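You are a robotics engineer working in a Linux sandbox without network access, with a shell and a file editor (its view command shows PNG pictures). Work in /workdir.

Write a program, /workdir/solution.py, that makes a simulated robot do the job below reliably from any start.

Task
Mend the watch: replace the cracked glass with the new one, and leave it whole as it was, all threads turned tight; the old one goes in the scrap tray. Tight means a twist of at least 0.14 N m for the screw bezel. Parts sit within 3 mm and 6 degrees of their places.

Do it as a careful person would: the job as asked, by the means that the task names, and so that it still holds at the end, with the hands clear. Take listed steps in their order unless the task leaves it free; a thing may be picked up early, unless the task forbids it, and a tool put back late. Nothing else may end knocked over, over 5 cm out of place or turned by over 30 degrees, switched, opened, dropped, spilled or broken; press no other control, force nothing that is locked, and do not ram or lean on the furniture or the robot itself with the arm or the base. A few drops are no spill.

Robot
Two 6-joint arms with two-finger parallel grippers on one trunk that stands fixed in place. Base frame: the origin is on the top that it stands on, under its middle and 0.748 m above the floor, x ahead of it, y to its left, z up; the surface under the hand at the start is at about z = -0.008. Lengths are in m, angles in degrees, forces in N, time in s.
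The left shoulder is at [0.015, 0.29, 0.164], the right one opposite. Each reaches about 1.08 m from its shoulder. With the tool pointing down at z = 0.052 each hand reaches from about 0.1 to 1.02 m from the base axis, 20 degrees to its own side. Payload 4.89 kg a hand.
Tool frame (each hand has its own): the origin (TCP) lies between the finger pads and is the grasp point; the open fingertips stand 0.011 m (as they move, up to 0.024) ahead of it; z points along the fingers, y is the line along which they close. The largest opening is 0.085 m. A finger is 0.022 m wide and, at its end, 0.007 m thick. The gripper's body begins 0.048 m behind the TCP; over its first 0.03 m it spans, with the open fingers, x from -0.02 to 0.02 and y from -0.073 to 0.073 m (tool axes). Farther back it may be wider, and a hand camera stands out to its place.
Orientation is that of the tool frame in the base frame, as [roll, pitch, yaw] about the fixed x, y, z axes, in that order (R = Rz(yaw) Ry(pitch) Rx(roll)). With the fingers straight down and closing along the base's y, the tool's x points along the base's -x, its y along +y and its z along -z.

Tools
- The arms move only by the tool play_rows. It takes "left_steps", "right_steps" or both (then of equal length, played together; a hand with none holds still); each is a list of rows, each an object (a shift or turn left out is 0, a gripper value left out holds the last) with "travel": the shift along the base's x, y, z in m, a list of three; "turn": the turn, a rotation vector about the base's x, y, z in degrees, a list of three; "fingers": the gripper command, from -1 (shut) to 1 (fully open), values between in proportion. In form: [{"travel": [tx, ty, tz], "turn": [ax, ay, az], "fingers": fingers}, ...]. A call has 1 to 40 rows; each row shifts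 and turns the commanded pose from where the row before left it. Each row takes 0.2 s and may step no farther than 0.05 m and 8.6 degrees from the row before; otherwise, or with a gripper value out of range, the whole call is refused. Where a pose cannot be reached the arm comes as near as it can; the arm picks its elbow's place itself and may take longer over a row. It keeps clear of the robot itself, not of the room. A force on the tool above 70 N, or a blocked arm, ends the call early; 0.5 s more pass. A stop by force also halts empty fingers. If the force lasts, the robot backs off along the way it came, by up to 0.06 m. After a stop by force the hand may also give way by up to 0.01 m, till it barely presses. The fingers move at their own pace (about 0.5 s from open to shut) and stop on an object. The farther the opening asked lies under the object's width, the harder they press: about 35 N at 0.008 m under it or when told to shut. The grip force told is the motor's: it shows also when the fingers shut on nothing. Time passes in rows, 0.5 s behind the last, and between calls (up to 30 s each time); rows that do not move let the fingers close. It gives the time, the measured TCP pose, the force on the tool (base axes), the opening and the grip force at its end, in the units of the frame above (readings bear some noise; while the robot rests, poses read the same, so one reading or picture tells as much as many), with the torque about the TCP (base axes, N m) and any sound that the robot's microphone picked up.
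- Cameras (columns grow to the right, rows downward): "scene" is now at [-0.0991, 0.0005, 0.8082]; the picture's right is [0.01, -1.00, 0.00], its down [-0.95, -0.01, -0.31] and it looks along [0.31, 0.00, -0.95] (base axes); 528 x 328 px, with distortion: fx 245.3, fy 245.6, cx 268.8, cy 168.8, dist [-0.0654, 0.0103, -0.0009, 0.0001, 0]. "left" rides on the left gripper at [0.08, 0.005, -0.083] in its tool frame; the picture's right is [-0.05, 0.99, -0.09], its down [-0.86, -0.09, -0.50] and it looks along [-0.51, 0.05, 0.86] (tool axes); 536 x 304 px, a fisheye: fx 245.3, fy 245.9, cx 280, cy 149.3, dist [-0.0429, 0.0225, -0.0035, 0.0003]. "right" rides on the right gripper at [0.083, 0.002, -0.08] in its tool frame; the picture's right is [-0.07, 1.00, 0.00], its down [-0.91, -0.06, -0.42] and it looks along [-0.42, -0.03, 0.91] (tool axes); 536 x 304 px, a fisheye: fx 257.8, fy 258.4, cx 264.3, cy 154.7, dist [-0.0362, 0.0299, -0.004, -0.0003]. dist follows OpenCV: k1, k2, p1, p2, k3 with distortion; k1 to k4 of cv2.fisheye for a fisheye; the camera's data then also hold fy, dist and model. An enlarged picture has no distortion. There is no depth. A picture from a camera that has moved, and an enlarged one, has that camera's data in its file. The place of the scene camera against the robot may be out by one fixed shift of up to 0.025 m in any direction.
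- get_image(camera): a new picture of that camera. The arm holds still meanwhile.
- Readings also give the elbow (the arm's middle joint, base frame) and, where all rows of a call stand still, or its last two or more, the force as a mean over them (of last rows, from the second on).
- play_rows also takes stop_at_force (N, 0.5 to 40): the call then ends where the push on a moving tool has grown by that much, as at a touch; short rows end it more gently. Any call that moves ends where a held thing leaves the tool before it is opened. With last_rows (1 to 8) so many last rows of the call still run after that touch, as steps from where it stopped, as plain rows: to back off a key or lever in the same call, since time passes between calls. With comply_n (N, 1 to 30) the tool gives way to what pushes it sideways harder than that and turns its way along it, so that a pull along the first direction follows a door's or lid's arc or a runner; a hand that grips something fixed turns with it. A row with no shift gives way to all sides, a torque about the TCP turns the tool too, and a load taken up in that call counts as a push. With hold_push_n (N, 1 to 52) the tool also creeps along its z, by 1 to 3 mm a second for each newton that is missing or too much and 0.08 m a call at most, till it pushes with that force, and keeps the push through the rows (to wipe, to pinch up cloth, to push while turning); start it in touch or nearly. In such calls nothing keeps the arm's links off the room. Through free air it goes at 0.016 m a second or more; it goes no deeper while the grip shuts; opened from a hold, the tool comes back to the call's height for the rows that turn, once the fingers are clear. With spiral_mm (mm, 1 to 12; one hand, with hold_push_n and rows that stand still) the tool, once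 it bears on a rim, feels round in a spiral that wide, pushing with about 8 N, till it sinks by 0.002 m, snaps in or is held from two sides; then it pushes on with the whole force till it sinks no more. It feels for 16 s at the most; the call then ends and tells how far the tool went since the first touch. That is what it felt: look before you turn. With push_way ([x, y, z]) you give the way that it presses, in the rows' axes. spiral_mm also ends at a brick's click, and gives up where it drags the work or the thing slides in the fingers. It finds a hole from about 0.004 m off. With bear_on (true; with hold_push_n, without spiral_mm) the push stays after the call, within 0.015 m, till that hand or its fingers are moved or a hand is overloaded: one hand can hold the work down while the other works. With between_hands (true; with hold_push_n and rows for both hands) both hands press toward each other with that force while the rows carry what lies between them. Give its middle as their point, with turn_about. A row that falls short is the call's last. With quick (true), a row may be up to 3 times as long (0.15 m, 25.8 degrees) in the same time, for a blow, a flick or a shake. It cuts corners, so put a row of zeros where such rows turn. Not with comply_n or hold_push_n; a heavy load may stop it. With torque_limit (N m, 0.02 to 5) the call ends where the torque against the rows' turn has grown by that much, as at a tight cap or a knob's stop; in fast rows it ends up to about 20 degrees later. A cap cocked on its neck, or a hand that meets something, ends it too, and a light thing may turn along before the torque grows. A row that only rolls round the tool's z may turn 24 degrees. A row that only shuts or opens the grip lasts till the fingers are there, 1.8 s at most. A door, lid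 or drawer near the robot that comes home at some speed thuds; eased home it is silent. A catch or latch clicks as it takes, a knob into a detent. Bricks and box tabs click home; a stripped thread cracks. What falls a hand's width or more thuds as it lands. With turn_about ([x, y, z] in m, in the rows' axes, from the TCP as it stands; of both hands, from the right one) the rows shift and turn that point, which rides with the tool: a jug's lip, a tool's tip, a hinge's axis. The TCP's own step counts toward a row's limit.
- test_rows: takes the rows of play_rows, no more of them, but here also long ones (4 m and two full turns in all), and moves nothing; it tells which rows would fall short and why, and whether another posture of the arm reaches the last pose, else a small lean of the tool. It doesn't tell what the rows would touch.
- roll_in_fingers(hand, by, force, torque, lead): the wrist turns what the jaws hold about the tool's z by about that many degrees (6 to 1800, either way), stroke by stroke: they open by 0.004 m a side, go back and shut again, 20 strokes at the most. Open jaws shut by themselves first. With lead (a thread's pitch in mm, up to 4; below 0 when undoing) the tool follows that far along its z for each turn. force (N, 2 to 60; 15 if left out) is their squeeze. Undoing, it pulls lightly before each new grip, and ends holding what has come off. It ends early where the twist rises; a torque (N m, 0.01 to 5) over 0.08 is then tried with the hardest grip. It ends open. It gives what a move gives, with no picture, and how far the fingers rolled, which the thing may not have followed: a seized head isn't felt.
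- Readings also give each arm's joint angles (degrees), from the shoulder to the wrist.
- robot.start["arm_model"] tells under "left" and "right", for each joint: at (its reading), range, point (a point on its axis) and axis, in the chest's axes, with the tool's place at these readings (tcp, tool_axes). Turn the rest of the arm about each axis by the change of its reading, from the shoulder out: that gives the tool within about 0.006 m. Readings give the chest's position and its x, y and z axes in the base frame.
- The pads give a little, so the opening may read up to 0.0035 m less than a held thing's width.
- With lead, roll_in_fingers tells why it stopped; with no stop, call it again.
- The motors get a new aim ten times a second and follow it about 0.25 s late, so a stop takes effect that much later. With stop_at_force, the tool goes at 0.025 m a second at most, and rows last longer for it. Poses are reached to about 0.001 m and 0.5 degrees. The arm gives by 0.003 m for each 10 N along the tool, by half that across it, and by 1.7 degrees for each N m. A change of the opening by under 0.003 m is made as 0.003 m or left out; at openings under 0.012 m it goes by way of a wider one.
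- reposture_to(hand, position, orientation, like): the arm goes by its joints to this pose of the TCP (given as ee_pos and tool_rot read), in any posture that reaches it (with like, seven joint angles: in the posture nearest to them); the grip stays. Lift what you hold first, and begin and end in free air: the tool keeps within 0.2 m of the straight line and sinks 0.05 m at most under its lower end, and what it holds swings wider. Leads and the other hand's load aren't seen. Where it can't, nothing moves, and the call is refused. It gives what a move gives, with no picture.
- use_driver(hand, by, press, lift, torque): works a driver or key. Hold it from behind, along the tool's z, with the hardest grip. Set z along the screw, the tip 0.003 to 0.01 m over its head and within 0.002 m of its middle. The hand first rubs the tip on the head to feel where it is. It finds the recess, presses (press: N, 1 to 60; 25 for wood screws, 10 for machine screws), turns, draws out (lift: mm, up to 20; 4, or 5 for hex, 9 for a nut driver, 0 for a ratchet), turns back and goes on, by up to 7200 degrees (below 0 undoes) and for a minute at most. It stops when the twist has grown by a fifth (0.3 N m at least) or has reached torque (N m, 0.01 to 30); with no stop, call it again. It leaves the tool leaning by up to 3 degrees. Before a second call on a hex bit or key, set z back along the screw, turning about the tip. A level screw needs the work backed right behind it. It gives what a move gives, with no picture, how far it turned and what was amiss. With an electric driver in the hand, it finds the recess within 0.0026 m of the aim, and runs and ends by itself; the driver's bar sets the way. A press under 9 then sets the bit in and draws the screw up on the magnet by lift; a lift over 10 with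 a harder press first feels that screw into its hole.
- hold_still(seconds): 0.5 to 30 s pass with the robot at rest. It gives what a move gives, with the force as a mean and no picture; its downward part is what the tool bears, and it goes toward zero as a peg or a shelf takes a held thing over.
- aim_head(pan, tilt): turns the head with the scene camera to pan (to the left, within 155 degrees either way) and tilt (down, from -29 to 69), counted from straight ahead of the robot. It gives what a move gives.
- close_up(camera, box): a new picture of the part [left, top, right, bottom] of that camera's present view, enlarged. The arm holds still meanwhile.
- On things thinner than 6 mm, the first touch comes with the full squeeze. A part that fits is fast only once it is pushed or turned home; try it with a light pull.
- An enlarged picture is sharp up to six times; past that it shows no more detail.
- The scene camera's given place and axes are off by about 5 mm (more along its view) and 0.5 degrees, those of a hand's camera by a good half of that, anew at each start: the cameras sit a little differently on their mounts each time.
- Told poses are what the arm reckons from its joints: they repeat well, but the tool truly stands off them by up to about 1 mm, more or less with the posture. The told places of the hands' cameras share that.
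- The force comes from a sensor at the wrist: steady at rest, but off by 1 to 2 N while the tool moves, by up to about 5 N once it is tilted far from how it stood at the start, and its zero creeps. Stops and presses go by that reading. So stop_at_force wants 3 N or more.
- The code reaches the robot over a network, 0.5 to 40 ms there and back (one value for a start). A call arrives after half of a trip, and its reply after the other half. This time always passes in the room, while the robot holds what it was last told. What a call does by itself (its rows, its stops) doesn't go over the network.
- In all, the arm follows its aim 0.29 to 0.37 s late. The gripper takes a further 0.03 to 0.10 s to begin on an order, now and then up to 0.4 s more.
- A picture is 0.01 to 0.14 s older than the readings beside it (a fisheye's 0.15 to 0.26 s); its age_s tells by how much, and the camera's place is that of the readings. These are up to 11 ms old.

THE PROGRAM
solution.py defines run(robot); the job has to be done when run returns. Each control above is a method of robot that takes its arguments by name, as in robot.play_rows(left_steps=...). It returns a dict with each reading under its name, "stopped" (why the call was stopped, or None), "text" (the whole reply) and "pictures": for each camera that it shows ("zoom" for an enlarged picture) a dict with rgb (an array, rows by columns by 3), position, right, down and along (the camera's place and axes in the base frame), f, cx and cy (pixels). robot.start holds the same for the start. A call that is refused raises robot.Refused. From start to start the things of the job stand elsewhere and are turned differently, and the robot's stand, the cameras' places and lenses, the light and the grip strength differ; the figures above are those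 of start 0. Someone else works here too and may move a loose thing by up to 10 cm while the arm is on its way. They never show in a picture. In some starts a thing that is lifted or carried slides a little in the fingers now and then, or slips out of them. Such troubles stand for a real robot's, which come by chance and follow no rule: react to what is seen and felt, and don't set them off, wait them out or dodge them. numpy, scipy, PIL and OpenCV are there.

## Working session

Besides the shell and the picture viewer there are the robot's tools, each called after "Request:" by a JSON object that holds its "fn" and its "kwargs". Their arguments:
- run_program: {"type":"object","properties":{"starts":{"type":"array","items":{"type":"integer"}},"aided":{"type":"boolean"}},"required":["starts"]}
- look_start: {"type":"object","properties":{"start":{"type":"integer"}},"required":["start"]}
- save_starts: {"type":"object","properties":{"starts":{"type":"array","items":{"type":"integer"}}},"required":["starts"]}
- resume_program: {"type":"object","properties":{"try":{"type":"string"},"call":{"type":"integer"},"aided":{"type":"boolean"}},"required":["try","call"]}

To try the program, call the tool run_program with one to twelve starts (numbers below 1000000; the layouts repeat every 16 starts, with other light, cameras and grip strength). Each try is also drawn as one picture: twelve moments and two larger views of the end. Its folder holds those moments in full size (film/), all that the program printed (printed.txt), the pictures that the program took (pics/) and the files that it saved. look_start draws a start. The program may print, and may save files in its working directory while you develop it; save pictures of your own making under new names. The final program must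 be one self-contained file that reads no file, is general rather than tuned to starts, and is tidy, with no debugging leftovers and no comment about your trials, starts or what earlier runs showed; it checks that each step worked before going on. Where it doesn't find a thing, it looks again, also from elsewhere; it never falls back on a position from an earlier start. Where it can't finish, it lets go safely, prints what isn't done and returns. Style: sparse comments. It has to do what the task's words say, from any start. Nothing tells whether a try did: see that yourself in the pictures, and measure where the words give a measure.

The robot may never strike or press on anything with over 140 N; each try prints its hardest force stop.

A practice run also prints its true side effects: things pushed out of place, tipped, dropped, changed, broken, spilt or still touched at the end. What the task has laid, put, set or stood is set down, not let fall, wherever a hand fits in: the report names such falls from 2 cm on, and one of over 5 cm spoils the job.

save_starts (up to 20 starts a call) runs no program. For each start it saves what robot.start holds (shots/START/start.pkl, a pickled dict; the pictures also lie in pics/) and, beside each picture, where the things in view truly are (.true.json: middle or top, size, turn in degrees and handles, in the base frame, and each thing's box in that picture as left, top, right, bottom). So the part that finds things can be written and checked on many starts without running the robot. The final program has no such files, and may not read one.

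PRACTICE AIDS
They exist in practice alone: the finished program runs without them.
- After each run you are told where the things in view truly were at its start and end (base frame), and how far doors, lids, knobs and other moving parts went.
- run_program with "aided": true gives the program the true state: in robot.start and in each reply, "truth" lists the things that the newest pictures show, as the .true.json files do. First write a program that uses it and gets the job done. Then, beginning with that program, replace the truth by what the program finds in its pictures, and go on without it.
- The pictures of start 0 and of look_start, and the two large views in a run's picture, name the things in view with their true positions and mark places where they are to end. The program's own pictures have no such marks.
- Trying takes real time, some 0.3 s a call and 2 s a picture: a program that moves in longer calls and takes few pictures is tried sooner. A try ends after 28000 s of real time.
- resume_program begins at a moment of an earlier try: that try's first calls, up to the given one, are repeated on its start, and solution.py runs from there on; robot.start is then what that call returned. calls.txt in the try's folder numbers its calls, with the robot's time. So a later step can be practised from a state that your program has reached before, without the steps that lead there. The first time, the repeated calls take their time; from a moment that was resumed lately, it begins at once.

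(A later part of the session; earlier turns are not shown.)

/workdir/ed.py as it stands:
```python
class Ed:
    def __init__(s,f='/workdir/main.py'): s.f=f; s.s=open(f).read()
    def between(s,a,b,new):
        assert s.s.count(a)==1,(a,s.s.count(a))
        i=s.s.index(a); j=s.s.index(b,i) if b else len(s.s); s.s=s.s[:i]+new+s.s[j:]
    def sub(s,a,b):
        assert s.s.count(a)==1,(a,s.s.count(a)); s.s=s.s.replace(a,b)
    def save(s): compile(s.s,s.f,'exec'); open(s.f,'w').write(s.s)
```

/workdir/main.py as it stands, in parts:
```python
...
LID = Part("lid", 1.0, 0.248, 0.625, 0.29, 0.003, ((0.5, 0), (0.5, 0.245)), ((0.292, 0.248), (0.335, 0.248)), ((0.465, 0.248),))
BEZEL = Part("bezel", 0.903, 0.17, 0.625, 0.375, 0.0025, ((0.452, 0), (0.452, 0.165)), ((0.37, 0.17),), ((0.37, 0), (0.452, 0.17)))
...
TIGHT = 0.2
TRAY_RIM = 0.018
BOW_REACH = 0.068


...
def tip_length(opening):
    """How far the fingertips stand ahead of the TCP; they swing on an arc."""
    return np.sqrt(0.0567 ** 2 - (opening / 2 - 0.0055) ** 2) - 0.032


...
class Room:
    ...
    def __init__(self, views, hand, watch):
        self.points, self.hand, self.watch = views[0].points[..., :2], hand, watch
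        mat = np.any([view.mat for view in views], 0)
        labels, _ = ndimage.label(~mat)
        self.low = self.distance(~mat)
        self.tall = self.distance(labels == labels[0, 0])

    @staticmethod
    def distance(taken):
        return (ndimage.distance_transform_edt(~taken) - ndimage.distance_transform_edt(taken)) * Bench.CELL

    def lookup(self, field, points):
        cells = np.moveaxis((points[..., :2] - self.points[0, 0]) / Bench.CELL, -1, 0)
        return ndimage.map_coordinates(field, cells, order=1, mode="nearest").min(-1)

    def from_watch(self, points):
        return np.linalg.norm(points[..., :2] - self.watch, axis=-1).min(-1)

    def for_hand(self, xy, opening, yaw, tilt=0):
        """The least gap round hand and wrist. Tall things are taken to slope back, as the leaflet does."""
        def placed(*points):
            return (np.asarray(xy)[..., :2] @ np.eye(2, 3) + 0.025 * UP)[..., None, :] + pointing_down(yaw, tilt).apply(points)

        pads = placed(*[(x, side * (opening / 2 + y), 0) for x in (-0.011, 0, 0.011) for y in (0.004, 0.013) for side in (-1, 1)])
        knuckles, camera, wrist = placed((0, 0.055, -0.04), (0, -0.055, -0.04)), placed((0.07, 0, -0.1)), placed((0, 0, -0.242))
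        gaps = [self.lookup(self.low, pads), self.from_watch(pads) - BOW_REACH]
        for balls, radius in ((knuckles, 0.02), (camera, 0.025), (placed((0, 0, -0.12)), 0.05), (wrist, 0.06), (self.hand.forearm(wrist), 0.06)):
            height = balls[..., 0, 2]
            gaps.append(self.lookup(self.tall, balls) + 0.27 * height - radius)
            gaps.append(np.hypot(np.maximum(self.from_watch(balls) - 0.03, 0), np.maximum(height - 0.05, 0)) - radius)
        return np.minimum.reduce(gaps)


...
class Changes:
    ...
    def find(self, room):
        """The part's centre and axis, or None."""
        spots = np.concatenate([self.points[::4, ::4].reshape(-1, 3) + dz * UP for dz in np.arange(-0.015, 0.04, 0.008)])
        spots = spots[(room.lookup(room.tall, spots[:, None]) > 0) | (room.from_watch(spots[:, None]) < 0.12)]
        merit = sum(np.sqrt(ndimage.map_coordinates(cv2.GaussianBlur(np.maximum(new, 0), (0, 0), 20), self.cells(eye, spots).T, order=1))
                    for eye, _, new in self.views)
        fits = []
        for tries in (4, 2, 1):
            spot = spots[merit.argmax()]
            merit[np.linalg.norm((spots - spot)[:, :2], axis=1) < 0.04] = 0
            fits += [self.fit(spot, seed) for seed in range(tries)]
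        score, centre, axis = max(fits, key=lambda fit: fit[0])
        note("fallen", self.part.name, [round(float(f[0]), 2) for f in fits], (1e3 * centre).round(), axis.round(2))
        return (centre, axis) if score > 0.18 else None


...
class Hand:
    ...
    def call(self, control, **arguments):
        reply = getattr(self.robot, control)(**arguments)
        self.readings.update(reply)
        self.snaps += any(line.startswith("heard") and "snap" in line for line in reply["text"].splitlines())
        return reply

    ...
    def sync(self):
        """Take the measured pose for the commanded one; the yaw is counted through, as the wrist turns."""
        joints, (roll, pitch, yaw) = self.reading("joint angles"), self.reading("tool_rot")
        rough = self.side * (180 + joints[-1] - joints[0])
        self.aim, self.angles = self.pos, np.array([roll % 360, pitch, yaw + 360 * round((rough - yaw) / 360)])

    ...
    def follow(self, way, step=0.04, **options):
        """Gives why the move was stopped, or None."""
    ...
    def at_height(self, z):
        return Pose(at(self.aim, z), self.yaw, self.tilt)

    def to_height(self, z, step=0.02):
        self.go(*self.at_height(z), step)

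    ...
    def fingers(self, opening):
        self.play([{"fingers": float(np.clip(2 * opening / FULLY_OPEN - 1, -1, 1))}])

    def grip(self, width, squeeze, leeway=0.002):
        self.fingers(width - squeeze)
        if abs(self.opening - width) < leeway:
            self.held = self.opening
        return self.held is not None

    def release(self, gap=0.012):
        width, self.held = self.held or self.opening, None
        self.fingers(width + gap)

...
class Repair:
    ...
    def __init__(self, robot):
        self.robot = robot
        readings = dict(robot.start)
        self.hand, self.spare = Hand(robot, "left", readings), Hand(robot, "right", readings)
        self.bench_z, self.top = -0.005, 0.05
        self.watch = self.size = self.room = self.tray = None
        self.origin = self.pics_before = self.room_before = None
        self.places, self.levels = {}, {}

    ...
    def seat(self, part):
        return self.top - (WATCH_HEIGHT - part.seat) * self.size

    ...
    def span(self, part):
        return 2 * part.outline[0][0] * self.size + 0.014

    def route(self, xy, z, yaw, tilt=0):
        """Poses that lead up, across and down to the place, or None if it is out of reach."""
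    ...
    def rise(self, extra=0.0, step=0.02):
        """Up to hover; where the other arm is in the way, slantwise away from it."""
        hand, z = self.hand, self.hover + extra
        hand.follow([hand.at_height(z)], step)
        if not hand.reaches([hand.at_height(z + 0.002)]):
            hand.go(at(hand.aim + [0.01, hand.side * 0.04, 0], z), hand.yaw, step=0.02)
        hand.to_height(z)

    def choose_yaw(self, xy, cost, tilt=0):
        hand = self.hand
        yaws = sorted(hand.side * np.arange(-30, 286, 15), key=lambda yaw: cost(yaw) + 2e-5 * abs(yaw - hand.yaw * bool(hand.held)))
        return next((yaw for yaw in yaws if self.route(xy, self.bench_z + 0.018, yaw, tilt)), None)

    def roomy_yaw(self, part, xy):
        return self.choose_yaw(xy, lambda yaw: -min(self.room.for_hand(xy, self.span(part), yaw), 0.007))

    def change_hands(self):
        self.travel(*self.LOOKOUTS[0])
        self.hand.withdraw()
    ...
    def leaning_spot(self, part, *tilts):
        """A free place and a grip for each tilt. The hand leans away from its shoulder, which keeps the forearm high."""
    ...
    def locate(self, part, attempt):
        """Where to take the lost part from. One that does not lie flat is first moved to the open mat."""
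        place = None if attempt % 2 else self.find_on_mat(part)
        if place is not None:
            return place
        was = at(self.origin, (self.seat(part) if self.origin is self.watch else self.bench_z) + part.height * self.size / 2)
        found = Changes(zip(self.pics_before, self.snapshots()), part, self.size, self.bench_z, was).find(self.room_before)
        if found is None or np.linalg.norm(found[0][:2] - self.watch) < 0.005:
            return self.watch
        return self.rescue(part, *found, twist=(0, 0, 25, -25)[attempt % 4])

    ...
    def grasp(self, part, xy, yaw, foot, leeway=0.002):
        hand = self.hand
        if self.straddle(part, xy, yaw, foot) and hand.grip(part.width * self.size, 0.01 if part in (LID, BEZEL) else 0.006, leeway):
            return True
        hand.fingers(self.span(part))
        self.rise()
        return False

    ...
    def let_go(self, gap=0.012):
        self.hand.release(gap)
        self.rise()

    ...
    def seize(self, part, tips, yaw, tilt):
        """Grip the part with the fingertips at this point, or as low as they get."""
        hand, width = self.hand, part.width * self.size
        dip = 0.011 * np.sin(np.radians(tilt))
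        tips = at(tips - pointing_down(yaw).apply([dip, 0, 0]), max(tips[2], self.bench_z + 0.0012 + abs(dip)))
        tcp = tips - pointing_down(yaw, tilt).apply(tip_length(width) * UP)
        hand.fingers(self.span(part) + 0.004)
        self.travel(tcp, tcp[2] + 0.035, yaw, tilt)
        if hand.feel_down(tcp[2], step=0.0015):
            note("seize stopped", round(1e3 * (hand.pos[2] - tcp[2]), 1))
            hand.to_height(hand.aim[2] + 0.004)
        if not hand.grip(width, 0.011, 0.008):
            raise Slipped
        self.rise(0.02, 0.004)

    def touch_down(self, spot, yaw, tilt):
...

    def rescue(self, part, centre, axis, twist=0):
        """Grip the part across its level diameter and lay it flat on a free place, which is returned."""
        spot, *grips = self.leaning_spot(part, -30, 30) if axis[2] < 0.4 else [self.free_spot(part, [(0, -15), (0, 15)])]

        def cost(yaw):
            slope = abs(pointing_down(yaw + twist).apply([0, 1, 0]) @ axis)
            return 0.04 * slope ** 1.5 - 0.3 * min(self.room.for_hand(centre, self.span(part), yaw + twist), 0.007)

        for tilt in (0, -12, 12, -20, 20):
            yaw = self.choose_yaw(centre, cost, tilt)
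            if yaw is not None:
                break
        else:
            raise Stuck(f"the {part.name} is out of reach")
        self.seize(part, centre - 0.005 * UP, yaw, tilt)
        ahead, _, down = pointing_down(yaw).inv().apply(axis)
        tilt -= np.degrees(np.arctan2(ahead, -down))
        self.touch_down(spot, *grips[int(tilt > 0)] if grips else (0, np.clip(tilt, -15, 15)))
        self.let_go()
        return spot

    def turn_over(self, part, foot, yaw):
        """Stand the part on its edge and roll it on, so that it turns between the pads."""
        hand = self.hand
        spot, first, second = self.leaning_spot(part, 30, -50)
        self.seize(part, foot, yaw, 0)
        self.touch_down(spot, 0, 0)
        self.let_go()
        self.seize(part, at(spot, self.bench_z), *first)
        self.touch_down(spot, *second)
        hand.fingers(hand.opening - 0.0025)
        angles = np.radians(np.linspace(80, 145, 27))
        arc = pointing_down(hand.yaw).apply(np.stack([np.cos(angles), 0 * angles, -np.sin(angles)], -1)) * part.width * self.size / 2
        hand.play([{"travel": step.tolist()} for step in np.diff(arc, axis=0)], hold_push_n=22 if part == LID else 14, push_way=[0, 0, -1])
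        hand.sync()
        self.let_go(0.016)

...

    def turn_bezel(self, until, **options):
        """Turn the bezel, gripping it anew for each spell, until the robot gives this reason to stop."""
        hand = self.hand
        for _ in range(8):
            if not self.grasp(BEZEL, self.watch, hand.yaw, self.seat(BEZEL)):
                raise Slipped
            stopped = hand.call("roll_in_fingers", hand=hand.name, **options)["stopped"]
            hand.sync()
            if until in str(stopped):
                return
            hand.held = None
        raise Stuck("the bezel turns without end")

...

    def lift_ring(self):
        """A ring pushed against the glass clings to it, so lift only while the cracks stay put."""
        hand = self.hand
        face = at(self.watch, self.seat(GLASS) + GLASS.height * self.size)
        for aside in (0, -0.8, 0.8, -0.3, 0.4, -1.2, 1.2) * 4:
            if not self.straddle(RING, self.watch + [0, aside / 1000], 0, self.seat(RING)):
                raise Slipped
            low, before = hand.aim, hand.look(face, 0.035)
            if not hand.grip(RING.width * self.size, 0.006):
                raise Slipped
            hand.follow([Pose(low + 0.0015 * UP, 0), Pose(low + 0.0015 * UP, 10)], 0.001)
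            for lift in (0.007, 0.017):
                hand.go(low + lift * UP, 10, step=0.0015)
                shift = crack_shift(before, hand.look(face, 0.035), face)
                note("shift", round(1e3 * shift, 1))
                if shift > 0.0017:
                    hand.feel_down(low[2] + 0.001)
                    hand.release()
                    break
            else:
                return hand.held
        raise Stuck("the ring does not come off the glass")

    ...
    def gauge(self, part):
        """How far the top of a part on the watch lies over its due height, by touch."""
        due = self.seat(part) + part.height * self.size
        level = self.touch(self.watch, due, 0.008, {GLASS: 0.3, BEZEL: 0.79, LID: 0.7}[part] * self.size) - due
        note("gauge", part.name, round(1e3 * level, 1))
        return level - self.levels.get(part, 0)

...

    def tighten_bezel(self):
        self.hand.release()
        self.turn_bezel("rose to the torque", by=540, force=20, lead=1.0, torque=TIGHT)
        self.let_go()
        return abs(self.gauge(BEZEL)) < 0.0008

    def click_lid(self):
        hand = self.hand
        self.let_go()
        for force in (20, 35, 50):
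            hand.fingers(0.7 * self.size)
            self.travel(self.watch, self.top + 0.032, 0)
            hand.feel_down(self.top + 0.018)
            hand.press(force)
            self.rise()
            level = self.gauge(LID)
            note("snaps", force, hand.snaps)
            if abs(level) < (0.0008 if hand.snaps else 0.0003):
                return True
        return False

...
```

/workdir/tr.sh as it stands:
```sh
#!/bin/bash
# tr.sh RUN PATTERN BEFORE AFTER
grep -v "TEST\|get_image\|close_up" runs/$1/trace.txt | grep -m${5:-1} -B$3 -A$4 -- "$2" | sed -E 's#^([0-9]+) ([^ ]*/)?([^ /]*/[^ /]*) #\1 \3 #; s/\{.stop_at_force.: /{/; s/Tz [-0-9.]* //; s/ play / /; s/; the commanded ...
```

```bash
cd /workdir && sed -n '/fallen bezel/,$p' runs/046_start8/trace.txt | grep "roll {\|> screw" | sed -E 's/.* t[0-9]+ l//' | cut -c1-210 | head -5; grep -B3 -A3 "injected bezel" runs/046_start8/trace.txt | grep ">" ; grep -m1 "> screw" runs/046_start8/trace.txt; grep -m1 -B1 "roll {" runs/046_start8/trace.txt | sed -E 's/.* t[0-9]+ l//'; echo; ./tr.sh 046_start11 "SLIPPED new" 7 0 2 | tail -8;  ./tr.sh 046_start0 "SLIPPED new" 7 0 2 | tail -8; grep "fallen" runs/046_start*/trace.txt | grep "##" | cut -c14-16,35-140
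```

```text
 [135.3, 148.2, 53.7] [-179.9, 0.0, 17.0] F [1.3, -0.5, -0.4] Tz 0.01 op 66.7 0.0 STOP ['fingers rolled: -18.0', 'strokes: 2', 'stopped: it turns too hard, or the strokes slip, at about 1.16 N m']
 [135.2, 148.0, 53.7] [-179.8, 0.1, 42.0] F [0.6, 0.3, 1.6] Tz 0.0 op 68.0 0.0 STOP ['fingers rolled: -26.0', 'strokes: 2', 'stopped: it turns too hard, or the strokes slip, at about 1.20 N m']
 [135.6, 147.5, 53.1] [-179.9, -0.1, 59.2] F [0.6, 0.2, 0.8] Tz 0.0 op 68.0 0.0 STOP ['fingers rolled: -18.0', 'strokes: 2', 'stopped: it turns too hard, or the strokes slip, at about 1.19 N m']
 [135.9, 148.1, 53.8] [-180.0, 0.0, 83.2] F [0.4, -0.2, 1.0] Tz 0.0 op 68.0 0.0 STOP ['fingers rolled: -25.0', 'strokes: 2', 'stopped: it turns too hard, or the strokes slip, at about 1.17 N m']
 [135.9, 148.0, 54.2] [179.9, 0.0, 107.8] F [0.7, -0.7, 1.1] Tz 0.0 op 68.0 0.0 STOP ['fingers rolled: -25.0', 'strokes: 2', 'stopped: it turns too hard, or the strokes slip, at about 1.21 N m']
        > sealing ring [135, 148, 35] 0 -90.0
        > cracked glass [135, 148, 37] 0 -83.0
380 remove_bezel/set_aside/move/<lambda>/park/carry play  t374 l [143.2, 134.8, 72.2] [179.9, 0.0, -80.3] F [0.6, 0.4, 0.3] Tz -0.01 op 47.3 0.0  
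        > screw bezel [136, 148, 36] 0 -84.0
 [135.8, 148.3, 53.0] [179.8, -0.1, 0.2] F [0.5, -0.9, 2.2] Tz 0.0 op 53.7 33.4  
 [136.2, 148.3, 54.0] [-179.5, 0.0, -179.8] F [0.8, -0.9, 0.4] Tz 0.0 op 67.5 0.0  ['fingers rolled: -720.0', 'strokes: 5']

967 turn_over/seize  t1096 r [220.0, -0.4, 280.5] [0.1, 0.0] F [1.0, 0.8, -0.5] op 60.5 0.1  
969 seize/travel  t1100 r [235.1, -13.0, 84.5] [-0.1, -120.0] F [1.3, -0.1, 0.2] op 60.5 0.1  
970 seize/travel  t1101 r [234.6, -13.4, 57.0] [-0.1, -119.9] F [0.8, 0.4, 0.3] op 60.5 0.0  
971 turn_over/seize {4.0} t1105 r [234.7, -12.9, 39.3] [-0.1, -119.9] F [1.1, -0.5, 1.0] op 60.5 0.1 STOP 
    ## seize stopped 17.6
972 turn_over/seize  t1106 r [234.7, -13.0, 43.2] [0.3, -119.9] F [1.8, 0.0, -0.4] op 60.5 0.0  
973 turn_over/seize  t1107 r [234.6, -13.0, 43.1] [0.2, -119.9] F [1.5, 0.0, -0.8] op 28.5 0.2  
    ## SLIPPED new glass
407 search/travel  t544 l [219.8, 0.0, 280.7] [0.0, -0.2] F [-0.6, 0.4, 0.0] op 85.2 0.1  
408 survey/search  t545 l [219.7, 0.1, 280.6] [0.0, 0.1] F [-0.5, 0.3, 0.1] op 19.6 0.0  
428 turn_over/seize  t549 l [219.7, 0.1, 280.5] [0.0, 0.1] F [-0.3, 0.3, -0.2] op 62.8 0.1  
430 seize/travel  t551 l [129.3, 8.2, 80.1] [-0.1, -29.8] F [-0.2, 0.3, 0.4] op 62.8 0.1  
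431 seize/travel  t552 l [129.6, 8.6, 50.5] [0.0, -29.7] F [-0.2, -0.1, 0.7] op 62.8 0.1  
432 turn_over/seize {4.0} t557 l [129.5, 8.4, 15.6] [0.0, -29.7] F [-0.6, 0.1, 0.6] op 62.8 0.1  
433 turn_over/seize  t559 l [130.9, 4.7, 16.8] [-0.4, -30.1] F [1.6, -11.6, 2.9] op 50.1 34.6  
    ## SLIPPED new glass
t0/allen lid [0.96, 0.96, 0.96, 0.96, 0.69, 0.69, 0.7] [150.  68.  17.] [0.77 0.02 0.64]
t0/allen new glass [0.64, 0.64, 0.64, 0.64, 0.18, 0.18, 0.28] [131.   5.   6.] [ 0.09 -0.51  0.86]
t0/allen new glass [0.73, 0.73, 0.73, 0.73, 0.22, 0.22, 0.66] [199.  21.   1.] [0.21 0.02 0.98]
t0/allen ring [1.08, 1.08, 1.08, 1.08, 0.57, 0.57, 0.45] [107.  69.  36.] [0.29 0.37 0.88]
t0/allen bezel [0.82, 0.82, 0.82, 0.82, 0.43, 0.43, 0.11] [100.  58.  37.] [ 0.22 -0.13  0.97]
t0/allen lid [0.88, 0.88, 0.88, 0.88, 0.71, 0.71, 0.67] [109.  65.  41.] [0.31 0.09 0.94]
t1/allen lid [0.96, 0.96, 0.96, 0.96, 0.66, 0.66, 0.26] [192.  -3.   7.] [0.06 0.05 1.  ]
t1/allen bezel [0.9, 0.9, 0.9, 0.9, 0.57, 0.57, 0.54] [135. 123.  19.] [0.3  0.58 0.76]
t1/allen bezel [0.83, 0.83, 0.83, 0.83, 0.63, 0.63, 0.54] [   8. -215.    4.] [-0.02 -0.04  1.  ]
t1/allen ring [0.93, 0.93, 0.93, 0.93, 0.56, 0.56, 0.4] [111.  55.  39.] [ 0.2  -0.61  0.77]
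t1/allen ring [0.6, 0.6, 0.6, 0.6, 0.53, 0.54, 0.32] [ -28. -138.   35.] [-0.66  0.75  0.02]
t1/allen ring [0.63, 0.64, 0.64, 0.63, 0.7, 0.69, 0.27] [ -36. -140.   21.] [-0.51  0.86  0.  ]
t1/allen lid [0.96, 0.96, 0.96, 0.96, 0.25, 0.25, 0.67] [190.  72.   7.] [ 0.07 -0.01  1.  ]
t1/allen lid [0.68, 0.68, 0.68, 0.68, 0.38, 0.38, 0.34] [200.  -8.   8.] [0.06 0.07 1.  ]
t1/allen lid [0.55, 0.55, 0.55, 0.55, 0.54, 0.54, 0.34] [195. -23.   6.] [ 0.01 -0.02  1.  ]
t1/allen lid [0.56, 0.56, 0.56, 0.56, 0.44, 0.44, 0.19] [169. -61.   8.] [ 0.04 -0.11  0.99]
t11fallen lid [0.94, 0.94, 0.94, 0.94, 0.61, 0.62, 0.29] [ 331. -135.    6.] [-0.06  0.06  1.  ]
t11fallen lid [0.94, 0.94, 0.94, 0.94, 0.56, 0.56, 0.5] [ 104. -187.    7.] [0.08 0.04 1.  ]
t11fallen new glass [0.8, 0.8, 0.8, 0.8, 0.7, 0.7, 0.7] [237. -11.   6.] [ 0.14 -0.08  0.99]
t11fallen new glass [0.81, 0.81, 0.81, 0.81, 0.71, 0.71, 0.72] [237. -11.   6.] [ 0.15 -0.1   0.98]
t11fallen new glass [0.81, 0.81, 0.81, 0.81, 0.71, 0.71, 0.71] [237. -11.   6.] [ 0.16 -0.09  0.98]
t11fallen new glass [0.81, 0.81, 0.81, 0.81, 0.7, 0.7, 0.7] [237. -11.   6.] [ 0.17 -0.09  0.98]
t11fallen new glass [0.8, 0.8, 0.8, 0.8, 0.7, 0.7, 0.72] [237. -10.   6.] [ 0.14 -0.08  0.99]
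t11fallen new glass [0.81, 0.81, 0.81, 0.81, 0.71, 0.71, 0.71] [237. -10.   7.] [ 0.2  -0.07  0.98]
t2/allen lid [1.02, 1.02, 1.02, 1.02, 0.74, 0.74, 0.85] [206. -14.  10.] [-0.06 -0.02  1.  ]
t2/allen bezel [0.83, 0.83, 0.83, 0.82, 0.36, 0.36, 0.41] [189. 163.  16.] [0.21 0.48 0.85]
t2/allen bezel [0.81, 0.8, 0.8, 0.8, 0.33, 0.33, 0.47] [165. 151.  25.] [-0.12  0.85  0.51]
t2/allen lid [1.01, 1.01, 1.01, 1.01, 0.71, 0.71, 0.62] [167.  94.  44.] [ 0.04 -0.5   0.87]
t7/allen lid [1.03, 1.03, 1.03, 1.03, 0.58, 0.58, 0.48] [129.   9.   4.] [-0.02 -0.12  0.99]
t7/allen bezel [0.83, 0.83, 0.83, 0.83, 0.51, 0.51, 0.51] [179. 121.  31.] [-0.21 -0.54  0.82]
t7/allen cracked glass [0.93, 0.93, 0.93, 0.93, 0.32, 0.32, 0.31] [188.  61.   7.] [ 0.07 -0.48  0.87]
t7/allen new glass [0.99, 0.99, 0.99, 0.99, 0.48, 0.48, 0.41] [260. 227.  -4.] [-0. -0.  1.]
t7/allen lid [1.03, 1.03, 1.03, 1.02, 0.76, 0.76, 0.78] [197. -36.   2.] [-0.01 -0.07  1.  ]
t8/allen lid [0.67, 0.67, 0.67, 0.67, 0.62, 0.62, 0.74] [153. 130.  32.] [ 0.14 -0.4   0.9 ]
t8/allen bezel [-0.24, -0.24, -0.24, -0.24, 0.0, 0.0, -0.33] [-67. 138.  60.] [ 0.3  -0.73  0.61]
```

```bash
cd /workdir && python - <<'E'
from ed import *
e=Ed()
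e.sub('''        self.low = self.distance(~mat)
''','''        self.low = self.distance(~mat)
        if watch is not None:
            eye = views[0].eye
            raised = self.lookup(self.low, (eye[:2] + (self.points - eye[:2]) * eye[2] / (eye[2] - VICE_HEIGHT))[..., None, :]) < 0
            self.low = self.distance(~mat | raised & (self.from_watch(self.points[..., None, :]) < 0.095))
''')
e.sub("BOW_REACH = 0.068\n","VICE_HEIGHT = 0.022\nBOW_REACH = 0.068\n")
e.sub("gaps = [self.lookup(self.low, pads), self.from_watch(pads) - BOW_REACH]","gaps = [self.lookup(self.low, pads)]")
e.sub("for tries in (4, 2, 1):","for tries in (3, 1, 1):")
e.sub("if score > 0.18 else None","if score > 0.33 else None")
e.sub("self.places, self.levels = {}, {}","self.places, self.levels, self.misses = {}, {}, []")
e.between("    def choose_yaw(","    def roomy_yaw",'''    def choose_yaw(self, xy, cost, tilt=0):
        """The cheapest yaw in reach, shunning those at which a grip has missed here."""
        def total(yaw):
            missed = sum(np.linalg.norm(where[:2] - xy[:2]) < 0.012 and abs((yaw - how + 90) % 180 - 90) < 20 for where, how in self.misses)
            return cost(yaw) + 0.015 * missed + 2e-5 * abs(yaw - self.hand.yaw * bool(self.hand.held))

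        yaws = sorted(self.hand.side * np.arange(-30, 286, 15), key=total)
        return next((yaw for yaw in yaws if self.route(xy, self.bench_z + 0.018, yaw, tilt)), None)

''')
e.sub('''            return True
        hand.fingers(self.span(part))
''','''            return True
        self.misses += [(xy, yaw)] * (xy is not self.watch)
        hand.fingers(self.span(part))
''')
e.sub('''            hand.to_height(hand.aim[2] + 0.004)
        if not hand.grip(width, 0.011, 0.008):
            raise Slipped
        self.rise(0.02, 0.004)
''','''            hand.to_height(hand.aim[2] + 0.0025 + tip_length(width - 0.01) - tip_length(hand.opening))
        self.misses.append((tips, yaw))
        if not hand.grip(width, 0.01, 0.007):
            raise Slipped
        self.rise(0.02, 0.004)
        self.misses.pop()
''')
e.sub("self.rescue(part, *found, twist=(0, 0, 25, -25)[attempt % 4])","self.rescue(part, *found)")
e.sub("def rescue(self, part, centre, axis, twist=0):","def rescue(self, part, centre, axis):")
e.s=e.s.replace("yaw + twist","yaw")
e.sub("self.leaning_spot(part, 30, -50)","self.leaning_spot(part, 35, -60)")
e.sub("np.linspace(80, 145, 27)","np.linspace(95, 150, 23)")
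e.sub("hold_push_n=22 if part == LID else 14","hold_push_n=16 if part == LID else 12")
e.sub("        hand.fingers(hand.opening - 0.0025)\n","")
e.between("    def turn_bezel(","    def lift_ring(",'''    def turn_bezel(self, **options):
        """One spell of turning; gives the reason why it stopped."""
        hand = self.hand
        stopped = str(hand.call("roll_in_fingers", hand=hand.name, **options)["stopped"])
        hand.sync()
        if "come off" not in stopped:
            hand.held = None
        return stopped

    def unscrew_bezel(self):
        hand = self.hand
        for spell in range(8):
            if not self.grasp(BEZEL, self.watch, hand.yaw * bool(spell), self.seat(BEZEL)):
                break
            low = hand.aim[2]
            if hand.follow([hand.at_height(low + 0.007)], 0.0005, stop_at_force=6):
                hand.to_height(low)
                self.turn_bezel(by=-720, force=30, lead=-1.0)
            if hand.held:
                hand.to_height(low + 0.012, 0.002)
                break
        return hand.held

''')
e.between("    def tighten_bezel(","    def click_lid(",'''    def tighten_bezel(self):
        hand = self.hand
        hand.release()
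        for _ in range(8):
            if not self.grasp(BEZEL, self.watch, hand.yaw, self.seat(BEZEL)):
                break
            if "rose to the torque" in self.turn_bezel(by=540, force=20, lead=1.0, torque=TIGHT):
                self.let_go()
                return abs(self.gauge(BEZEL)) < 0.0008
        return False

''')
e.save()
E
cat main.py devtail.py exp_slip.py > solution.py; grep -h "tighten_bezel/turn_bezel roll" runs/04[56]_*/trace.txt | sed -E 's/.*fingers rolled//' | cut -c1-120 | sed -E 's/[0-9.]+/N/g' | sort | uniq -c;  grep -h "## settle\|## gauge bezel\|## ring\|## lines" runs/04[56]_*/trace.txt | cut -c8- | sort | awk '{k=$1 ($1=="settle"||$1=="gauge"?$2:""); a[k]=a[k] " " $NF} END{for(k in a) print k a[k]}'; grep -c "## shift" runs/04[56]_*/trace.txt | tr '\n' ' ' | sed 's#runs/##g; s#/trace.txt##g'
```

```text
      9 : N', 'strokes: N', 'stopped: the twist at the wrist rose to the torque asked for']
     16 : N', 'strokes: N']
settlelid 0.7 0.6 1.0 1.1 1.2
lines 0.083 0.097 0.312 0.329 0.339 0.34 0.348
ring 0.87 0.8 0.86 0.83 0.83 0.87 0.87 0.85 0.86 0.86 0.74
settlering -0.1 -0.2 -1.0 -0.4 -0.5 -0.3 -1.0 -0.1 -0.4 -0.6 0.6
gaugebezel -0.0 -0.0 -0.0 -0.1 -0.1 -0.1 -0.1 -0.1 -0.1 -0.1 -0.2 -0.2 -0.2 -0.2 -0.2 -0.3 -0.3 -0.3 -0.3 -0.4 -0.4 0.0 0.2 0.3
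settlenew -0.0 -0.1 0.3 0.1 0.4 0.4 0.0 0.6 0.6 0.7 -0.9
settlebezel -0.6 3.0 2.9 2.8 3.1 3.5 3.5 4.0 3.6
045_start1:2 045_start11:3 045_start13:3 045_start14:8 045_start2:2 045_start3:7 045_start6:2 045_start7:0 045_start8:2 045_start9:4 046_start0:2 046_start1:2 046_start11:7 046_start2:3 046_start7:4 046_start8:0 
```

Request:
{"fn": "run_program", "kwargs": {"starts": [1,8,11,4,12,13], "aided": true}}

```text
start 1: the program ran to its end; ended at 1613 s after 1673 calls; force stops 0; side effects: none; picture: runs/047_start1/film.png
truly, at the start (base frame, m): new glass middle [0.066, 0.176, 0.004], turned -165.0 degrees; watch lid middle [0.106, 0.076, 0.041], turned -89.0 degrees; cracked glass middle [0.106, 0.076, 0.039], turned -89.0 degrees; scrap tray top [0.12, -0.207, 0.002], turned -96.0 degrees; leaflet middle [0.365, -0.05, 0.129], turned -86.0 degrees
truly, at the end (base frame, m): new glass middle [0.105, 0.076, 0.039], turned 76.0 degrees; sealing ring middle [0.106, 0.076, 0.038], turned 43.0 degrees; screw bezel middle [0.106, 0.076, 0.039], turned -45.0 degrees; watch lid middle [0.106, 0.076, 0.041], turned 22.0 degrees; cracked glass middle [0.122, -0.207, 0.008], turned -89.0 degrees; scrap tray top [0.118, -0.21, 0.002], turned -96.0 degrees; leaflet middle [0.377, -0.057, 0.129], turned -88.0 degrees; scrap tray middle [0.118, -0.21, 0.007], turned -96.0 degrees; lens rest middle [0.333, -0.964, 0.007], turned -89.0 degrees; white frame middle [0.225, -0.967, 0.02], turned -89.0 degrees; frame rest middle [0.223, -0.967, 0.006], turned -89.0 degrees
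| lid 53 S lid flip F0 5 | bez 54 S bez flip F0 140 S bez F0 346 S bez | rin 36 S rin F33 2 | rin 50 S rin S bez | lid 49 S lid flip F0 3 The watch is mended.

start 8: the program ran to its end; ended at 1705 s after 1852 calls; force stops 3, the hardest at 70 N; side effects: none; picture: runs/047_start8/film.png
truly, at the start (base frame, m): new glass middle [0.137, 0.003, -0.001], turned 32.0 degrees; watch lid middle [0.136, 0.148, 0.038], turned -84.0 degrees; cracked glass middle [0.136, 0.148, 0.037], turned -84.0 degrees; scrap tray top [0.178, -0.148, -0.002], turned -93.0 degrees; leaflet middle [0.416, 0.049, 0.116], turned -69.0 degrees
truly, at the end (base frame, m): new glass middle [0.135, 0.149, 0.037], turned -93.0 degrees; sealing ring middle [0.164, 0.117, 0.021], turned 17.0 degrees; screw bezel middle [0.049, -0.176, -0.002], turned 33.0 degrees; watch lid middle [0.223, 0.008, 0.001], turned 175.0 degrees; cracked glass middle [0.179, -0.146, 0.004], turned -80.0 degrees; scrap tray top [0.178, -0.148, -0.002], turned -93.0 degrees; leaflet middle [0.416, 0.049, 0.116], turned -69.0 degrees; scrap tray middle [0.178, -0.148, 0.003], turned -93.0 degrees; white frame middle [0.35, -0.879, 0.015], turned -84.0 degrees; frame rest middle [0.348, -0.879, 0.001], turned -84.0 degrees; lens rest middle [0.458, -0.867, 0.003], turned -84.0 degrees
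| lid 11 S lid S lid F32 5 | bez 5 S bez F12 None | rin 38 S rin F40 2 S rin F40 3 S rin | new 70 S new flip F180 16 S new flip F0 None | rin 30 S rin F140 3 S rin F140 3 S rin F140 4 S rin F140 3 S rin F141 4 S rin F141 4 S rin F140 4 S rin F140 4 S rin F140 3 S rin F141 4 S rin F141 3 S rin F141 3 S rin F140 3 S rin Stopped: cannot get the ring to its place. Not done: fit the ring, screw the bezel tight, click the lid on.

start 11: the program ran to its end; ended at 141 s after 399 calls; force stops 0; side effects: none; picture: runs/047_start11/film.png
truly, at the start (base frame, m): new glass middle [0.257, 0.044, 0.004], turned 126.0 degrees; sealing ring middle [0.204, -0.07, 0.036], turned 97.0 degrees; watch lid middle [0.204, -0.07, 0.038], turned 97.0 degrees; cracked glass middle [0.204, -0.07, 0.037], turned 97.0 degrees; scrap tray top [0.163, 0.232, 0.002], turned 91.0 degrees
truly, at the end (base frame, m): new glass middle [0.257, 0.044, 0.004], turned 126.0 degrees; screw bezel middle [0.204, -0.07, 0.036], turned 97.0 degrees; watch lid middle [0.184, -0.044, 0.032], turned 79.0 degrees; cracked glass middle [0.204, -0.071, 0.037], turned 97.0 degrees; scrap tray top [0.163, 0.232, 0.002], turned 91.0 degrees; scrap tray middle [0.163, 0.232, 0.008], turned 91.0 degrees; leaflet middle [-0.171, -0.037, 0.129], turned 95.0 degrees
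| lid 25 S lid Stopped: the lid is out of reach. Not done: take off the lid, unscrew the bezel, take off the ring, scrap the cracked glass, fit the new glass, fit the ring, screw the bezel tight, click the lid on.

start 4: the program ran to its end; ended at 1197 s after 1327 calls; force stops 0; side effects: none; picture: runs/047_start4/film.png
truly, at the start (base frame, m): new glass middle [0.21, 0.168, -0.001], turned -158.0 degrees; sealing ring middle [0.191, 0.055, 0.035], turned -95.0 degrees; watch lid middle [0.191, 0.055, 0.038], turned -95.0 degrees; cracked glass middle [0.191, 0.055, 0.037], turned -95.0 degrees; scrap tray top [0.167, -0.139, -0.003], turned 146.0 degrees; leaflet middle [0.452, -0.083, 0.136], turned -81.0 degrees
truly, at the end (base frame, m): new glass middle [0.21, 0.168, -0.001], turned -158.0 degrees; sealing ring middle [0.233, 0.084, 0.012], turned -29.0 degrees; screw bezel middle [0.077, 0.128, -0.002], turned 14.0 degrees; watch lid middle [0.261, -0.064, 0.0], turned 129.0 degrees; cracked glass middle [0.191, 0.055, 0.037], turned -47.0 degrees; scrap tray top [0.167, -0.139, -0.003], turned 146.0 degrees; leaflet middle [0.452, -0.083, 0.136], turned -81.0 degrees; scrap tray middle [0.167, -0.139, 0.002], turned 146.0 degrees; lens rest middle [0.297, -1.005, 0.002], turned -95.0 degrees; white frame middle [0.19, -0.995, 0.013], turned -95.0 degrees
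| lid 45 S lid F41 5 | bez 52 S bez F49 2 | rin 27 S rin F35 4 S rin F46 3 S rin F46 4 S rin F46 4 S rin F46 3 S rin F46 4 S rin F46 3 S rin F46 3 S rin F46 2 S rin F46 4 S rin F46 2 S rin F46 3 S rin F46 3 S rin Stopped: cannot get the ring to its place. Not done: take off the ring, scrap the cracked glass, fit the new glass, fit the ring, screw the bezel tight, click the lid on.

start 12: the program ran to its end; ended at 1220 s after 907 calls; force stops 0; side effects: none; picture: runs/047_start12/film.png
truly, at the start (base frame, m): new glass middle [0.262, -0.004, 0.005], turned 3.0 degrees; watch lid middle [0.167, 0.115, 0.041], turned -94.0 degrees; cracked glass middle [0.167, 0.115, 0.039], turned -94.0 degrees; scrap tray top [0.168, -0.169, 0.004], turned -103.0 degrees; leaflet middle [0.454, 0.018, 0.123], turned -78.0 degrees
truly, at the end (base frame, m): new glass middle [0.166, 0.115, 0.039], turned 3.0 degrees; sealing ring middle [0.166, 0.116, 0.038], turned -80.0 degrees; screw bezel middle [0.167, 0.115, 0.039], turned -126.0 degrees; watch lid middle [0.167, 0.115, 0.041], turned 34.0 degrees; cracked glass middle [0.169, -0.165, 0.009], turned -100.0 degrees; scrap tray top [0.168, -0.169, 0.004], turned -103.0 degrees; leaflet middle [0.454, 0.018, 0.123], turned -78.0 degrees; scrap tray middle [0.168, -0.169, 0.009], turned -103.0 degrees; lens rest middle [0.306, -0.94, 0.009], turned -94.0 degrees; white frame middle [0.198, -0.933, 0.02], turned -94.0 degrees; frame rest middle [0.196, -0.933, 0.007], turned -94.0 degrees
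| bez 19 S bez F19 3 | rin 60 S rin | rin 47 S rin | bez 21 S bez F48 7 S bez F0 4 | lid 31 S lid flip F0 5 The watch is mended.

start 13: the program ran to its end; ended at 1229 s after 852 calls; force stops 0; side effects: none; picture: runs/047_start13/film.png
truly, at the start (base frame, m): new glass middle [0.048, -0.165, 0.001], turned -107.0 degrees; sealing ring middle [0.159, 0.021, 0.034], turned -95.0 degrees; watch lid middle [0.159, 0.021, 0.036], turned -95.0 degrees; cracked glass middle [0.159, 0.021, 0.035], turned -95.0 degrees; scrap tray top [0.213, -0.192, -0.001], turned -17.0 degrees; leaflet middle [0.469, -0.042, 0.125], turned -102.0 degrees
truly, at the end (base frame, m): new glass middle [0.158, 0.021, 0.035], turned -102.0 degrees; sealing ring middle [0.158, 0.021, 0.034], turned 63.0 degrees; screw bezel middle [0.159, 0.021, 0.034], turned 56.0 degrees; watch lid middle [0.159, 0.021, 0.036], turned 56.0 degrees; cracked glass middle [0.216, -0.187, 0.005], turned -19.0 degrees; scrap tray top [0.213, -0.192, -0.001], turned -17.0 degrees; scrap tray middle [0.213, -0.192, 0.004], turned -17.0 degrees; leaflet middle [0.469, -0.042, 0.125], turned -102.0 degrees; lens rest middle [0.274, -1.037, 0.005], turned -95.0 degrees
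| lid 18 S lid F20 None | bez 15 S bez F16 None | rin 47 S rin | bez 67 S bez S lid | lid 34 S lid F180 2 flip The watch is mended.
```

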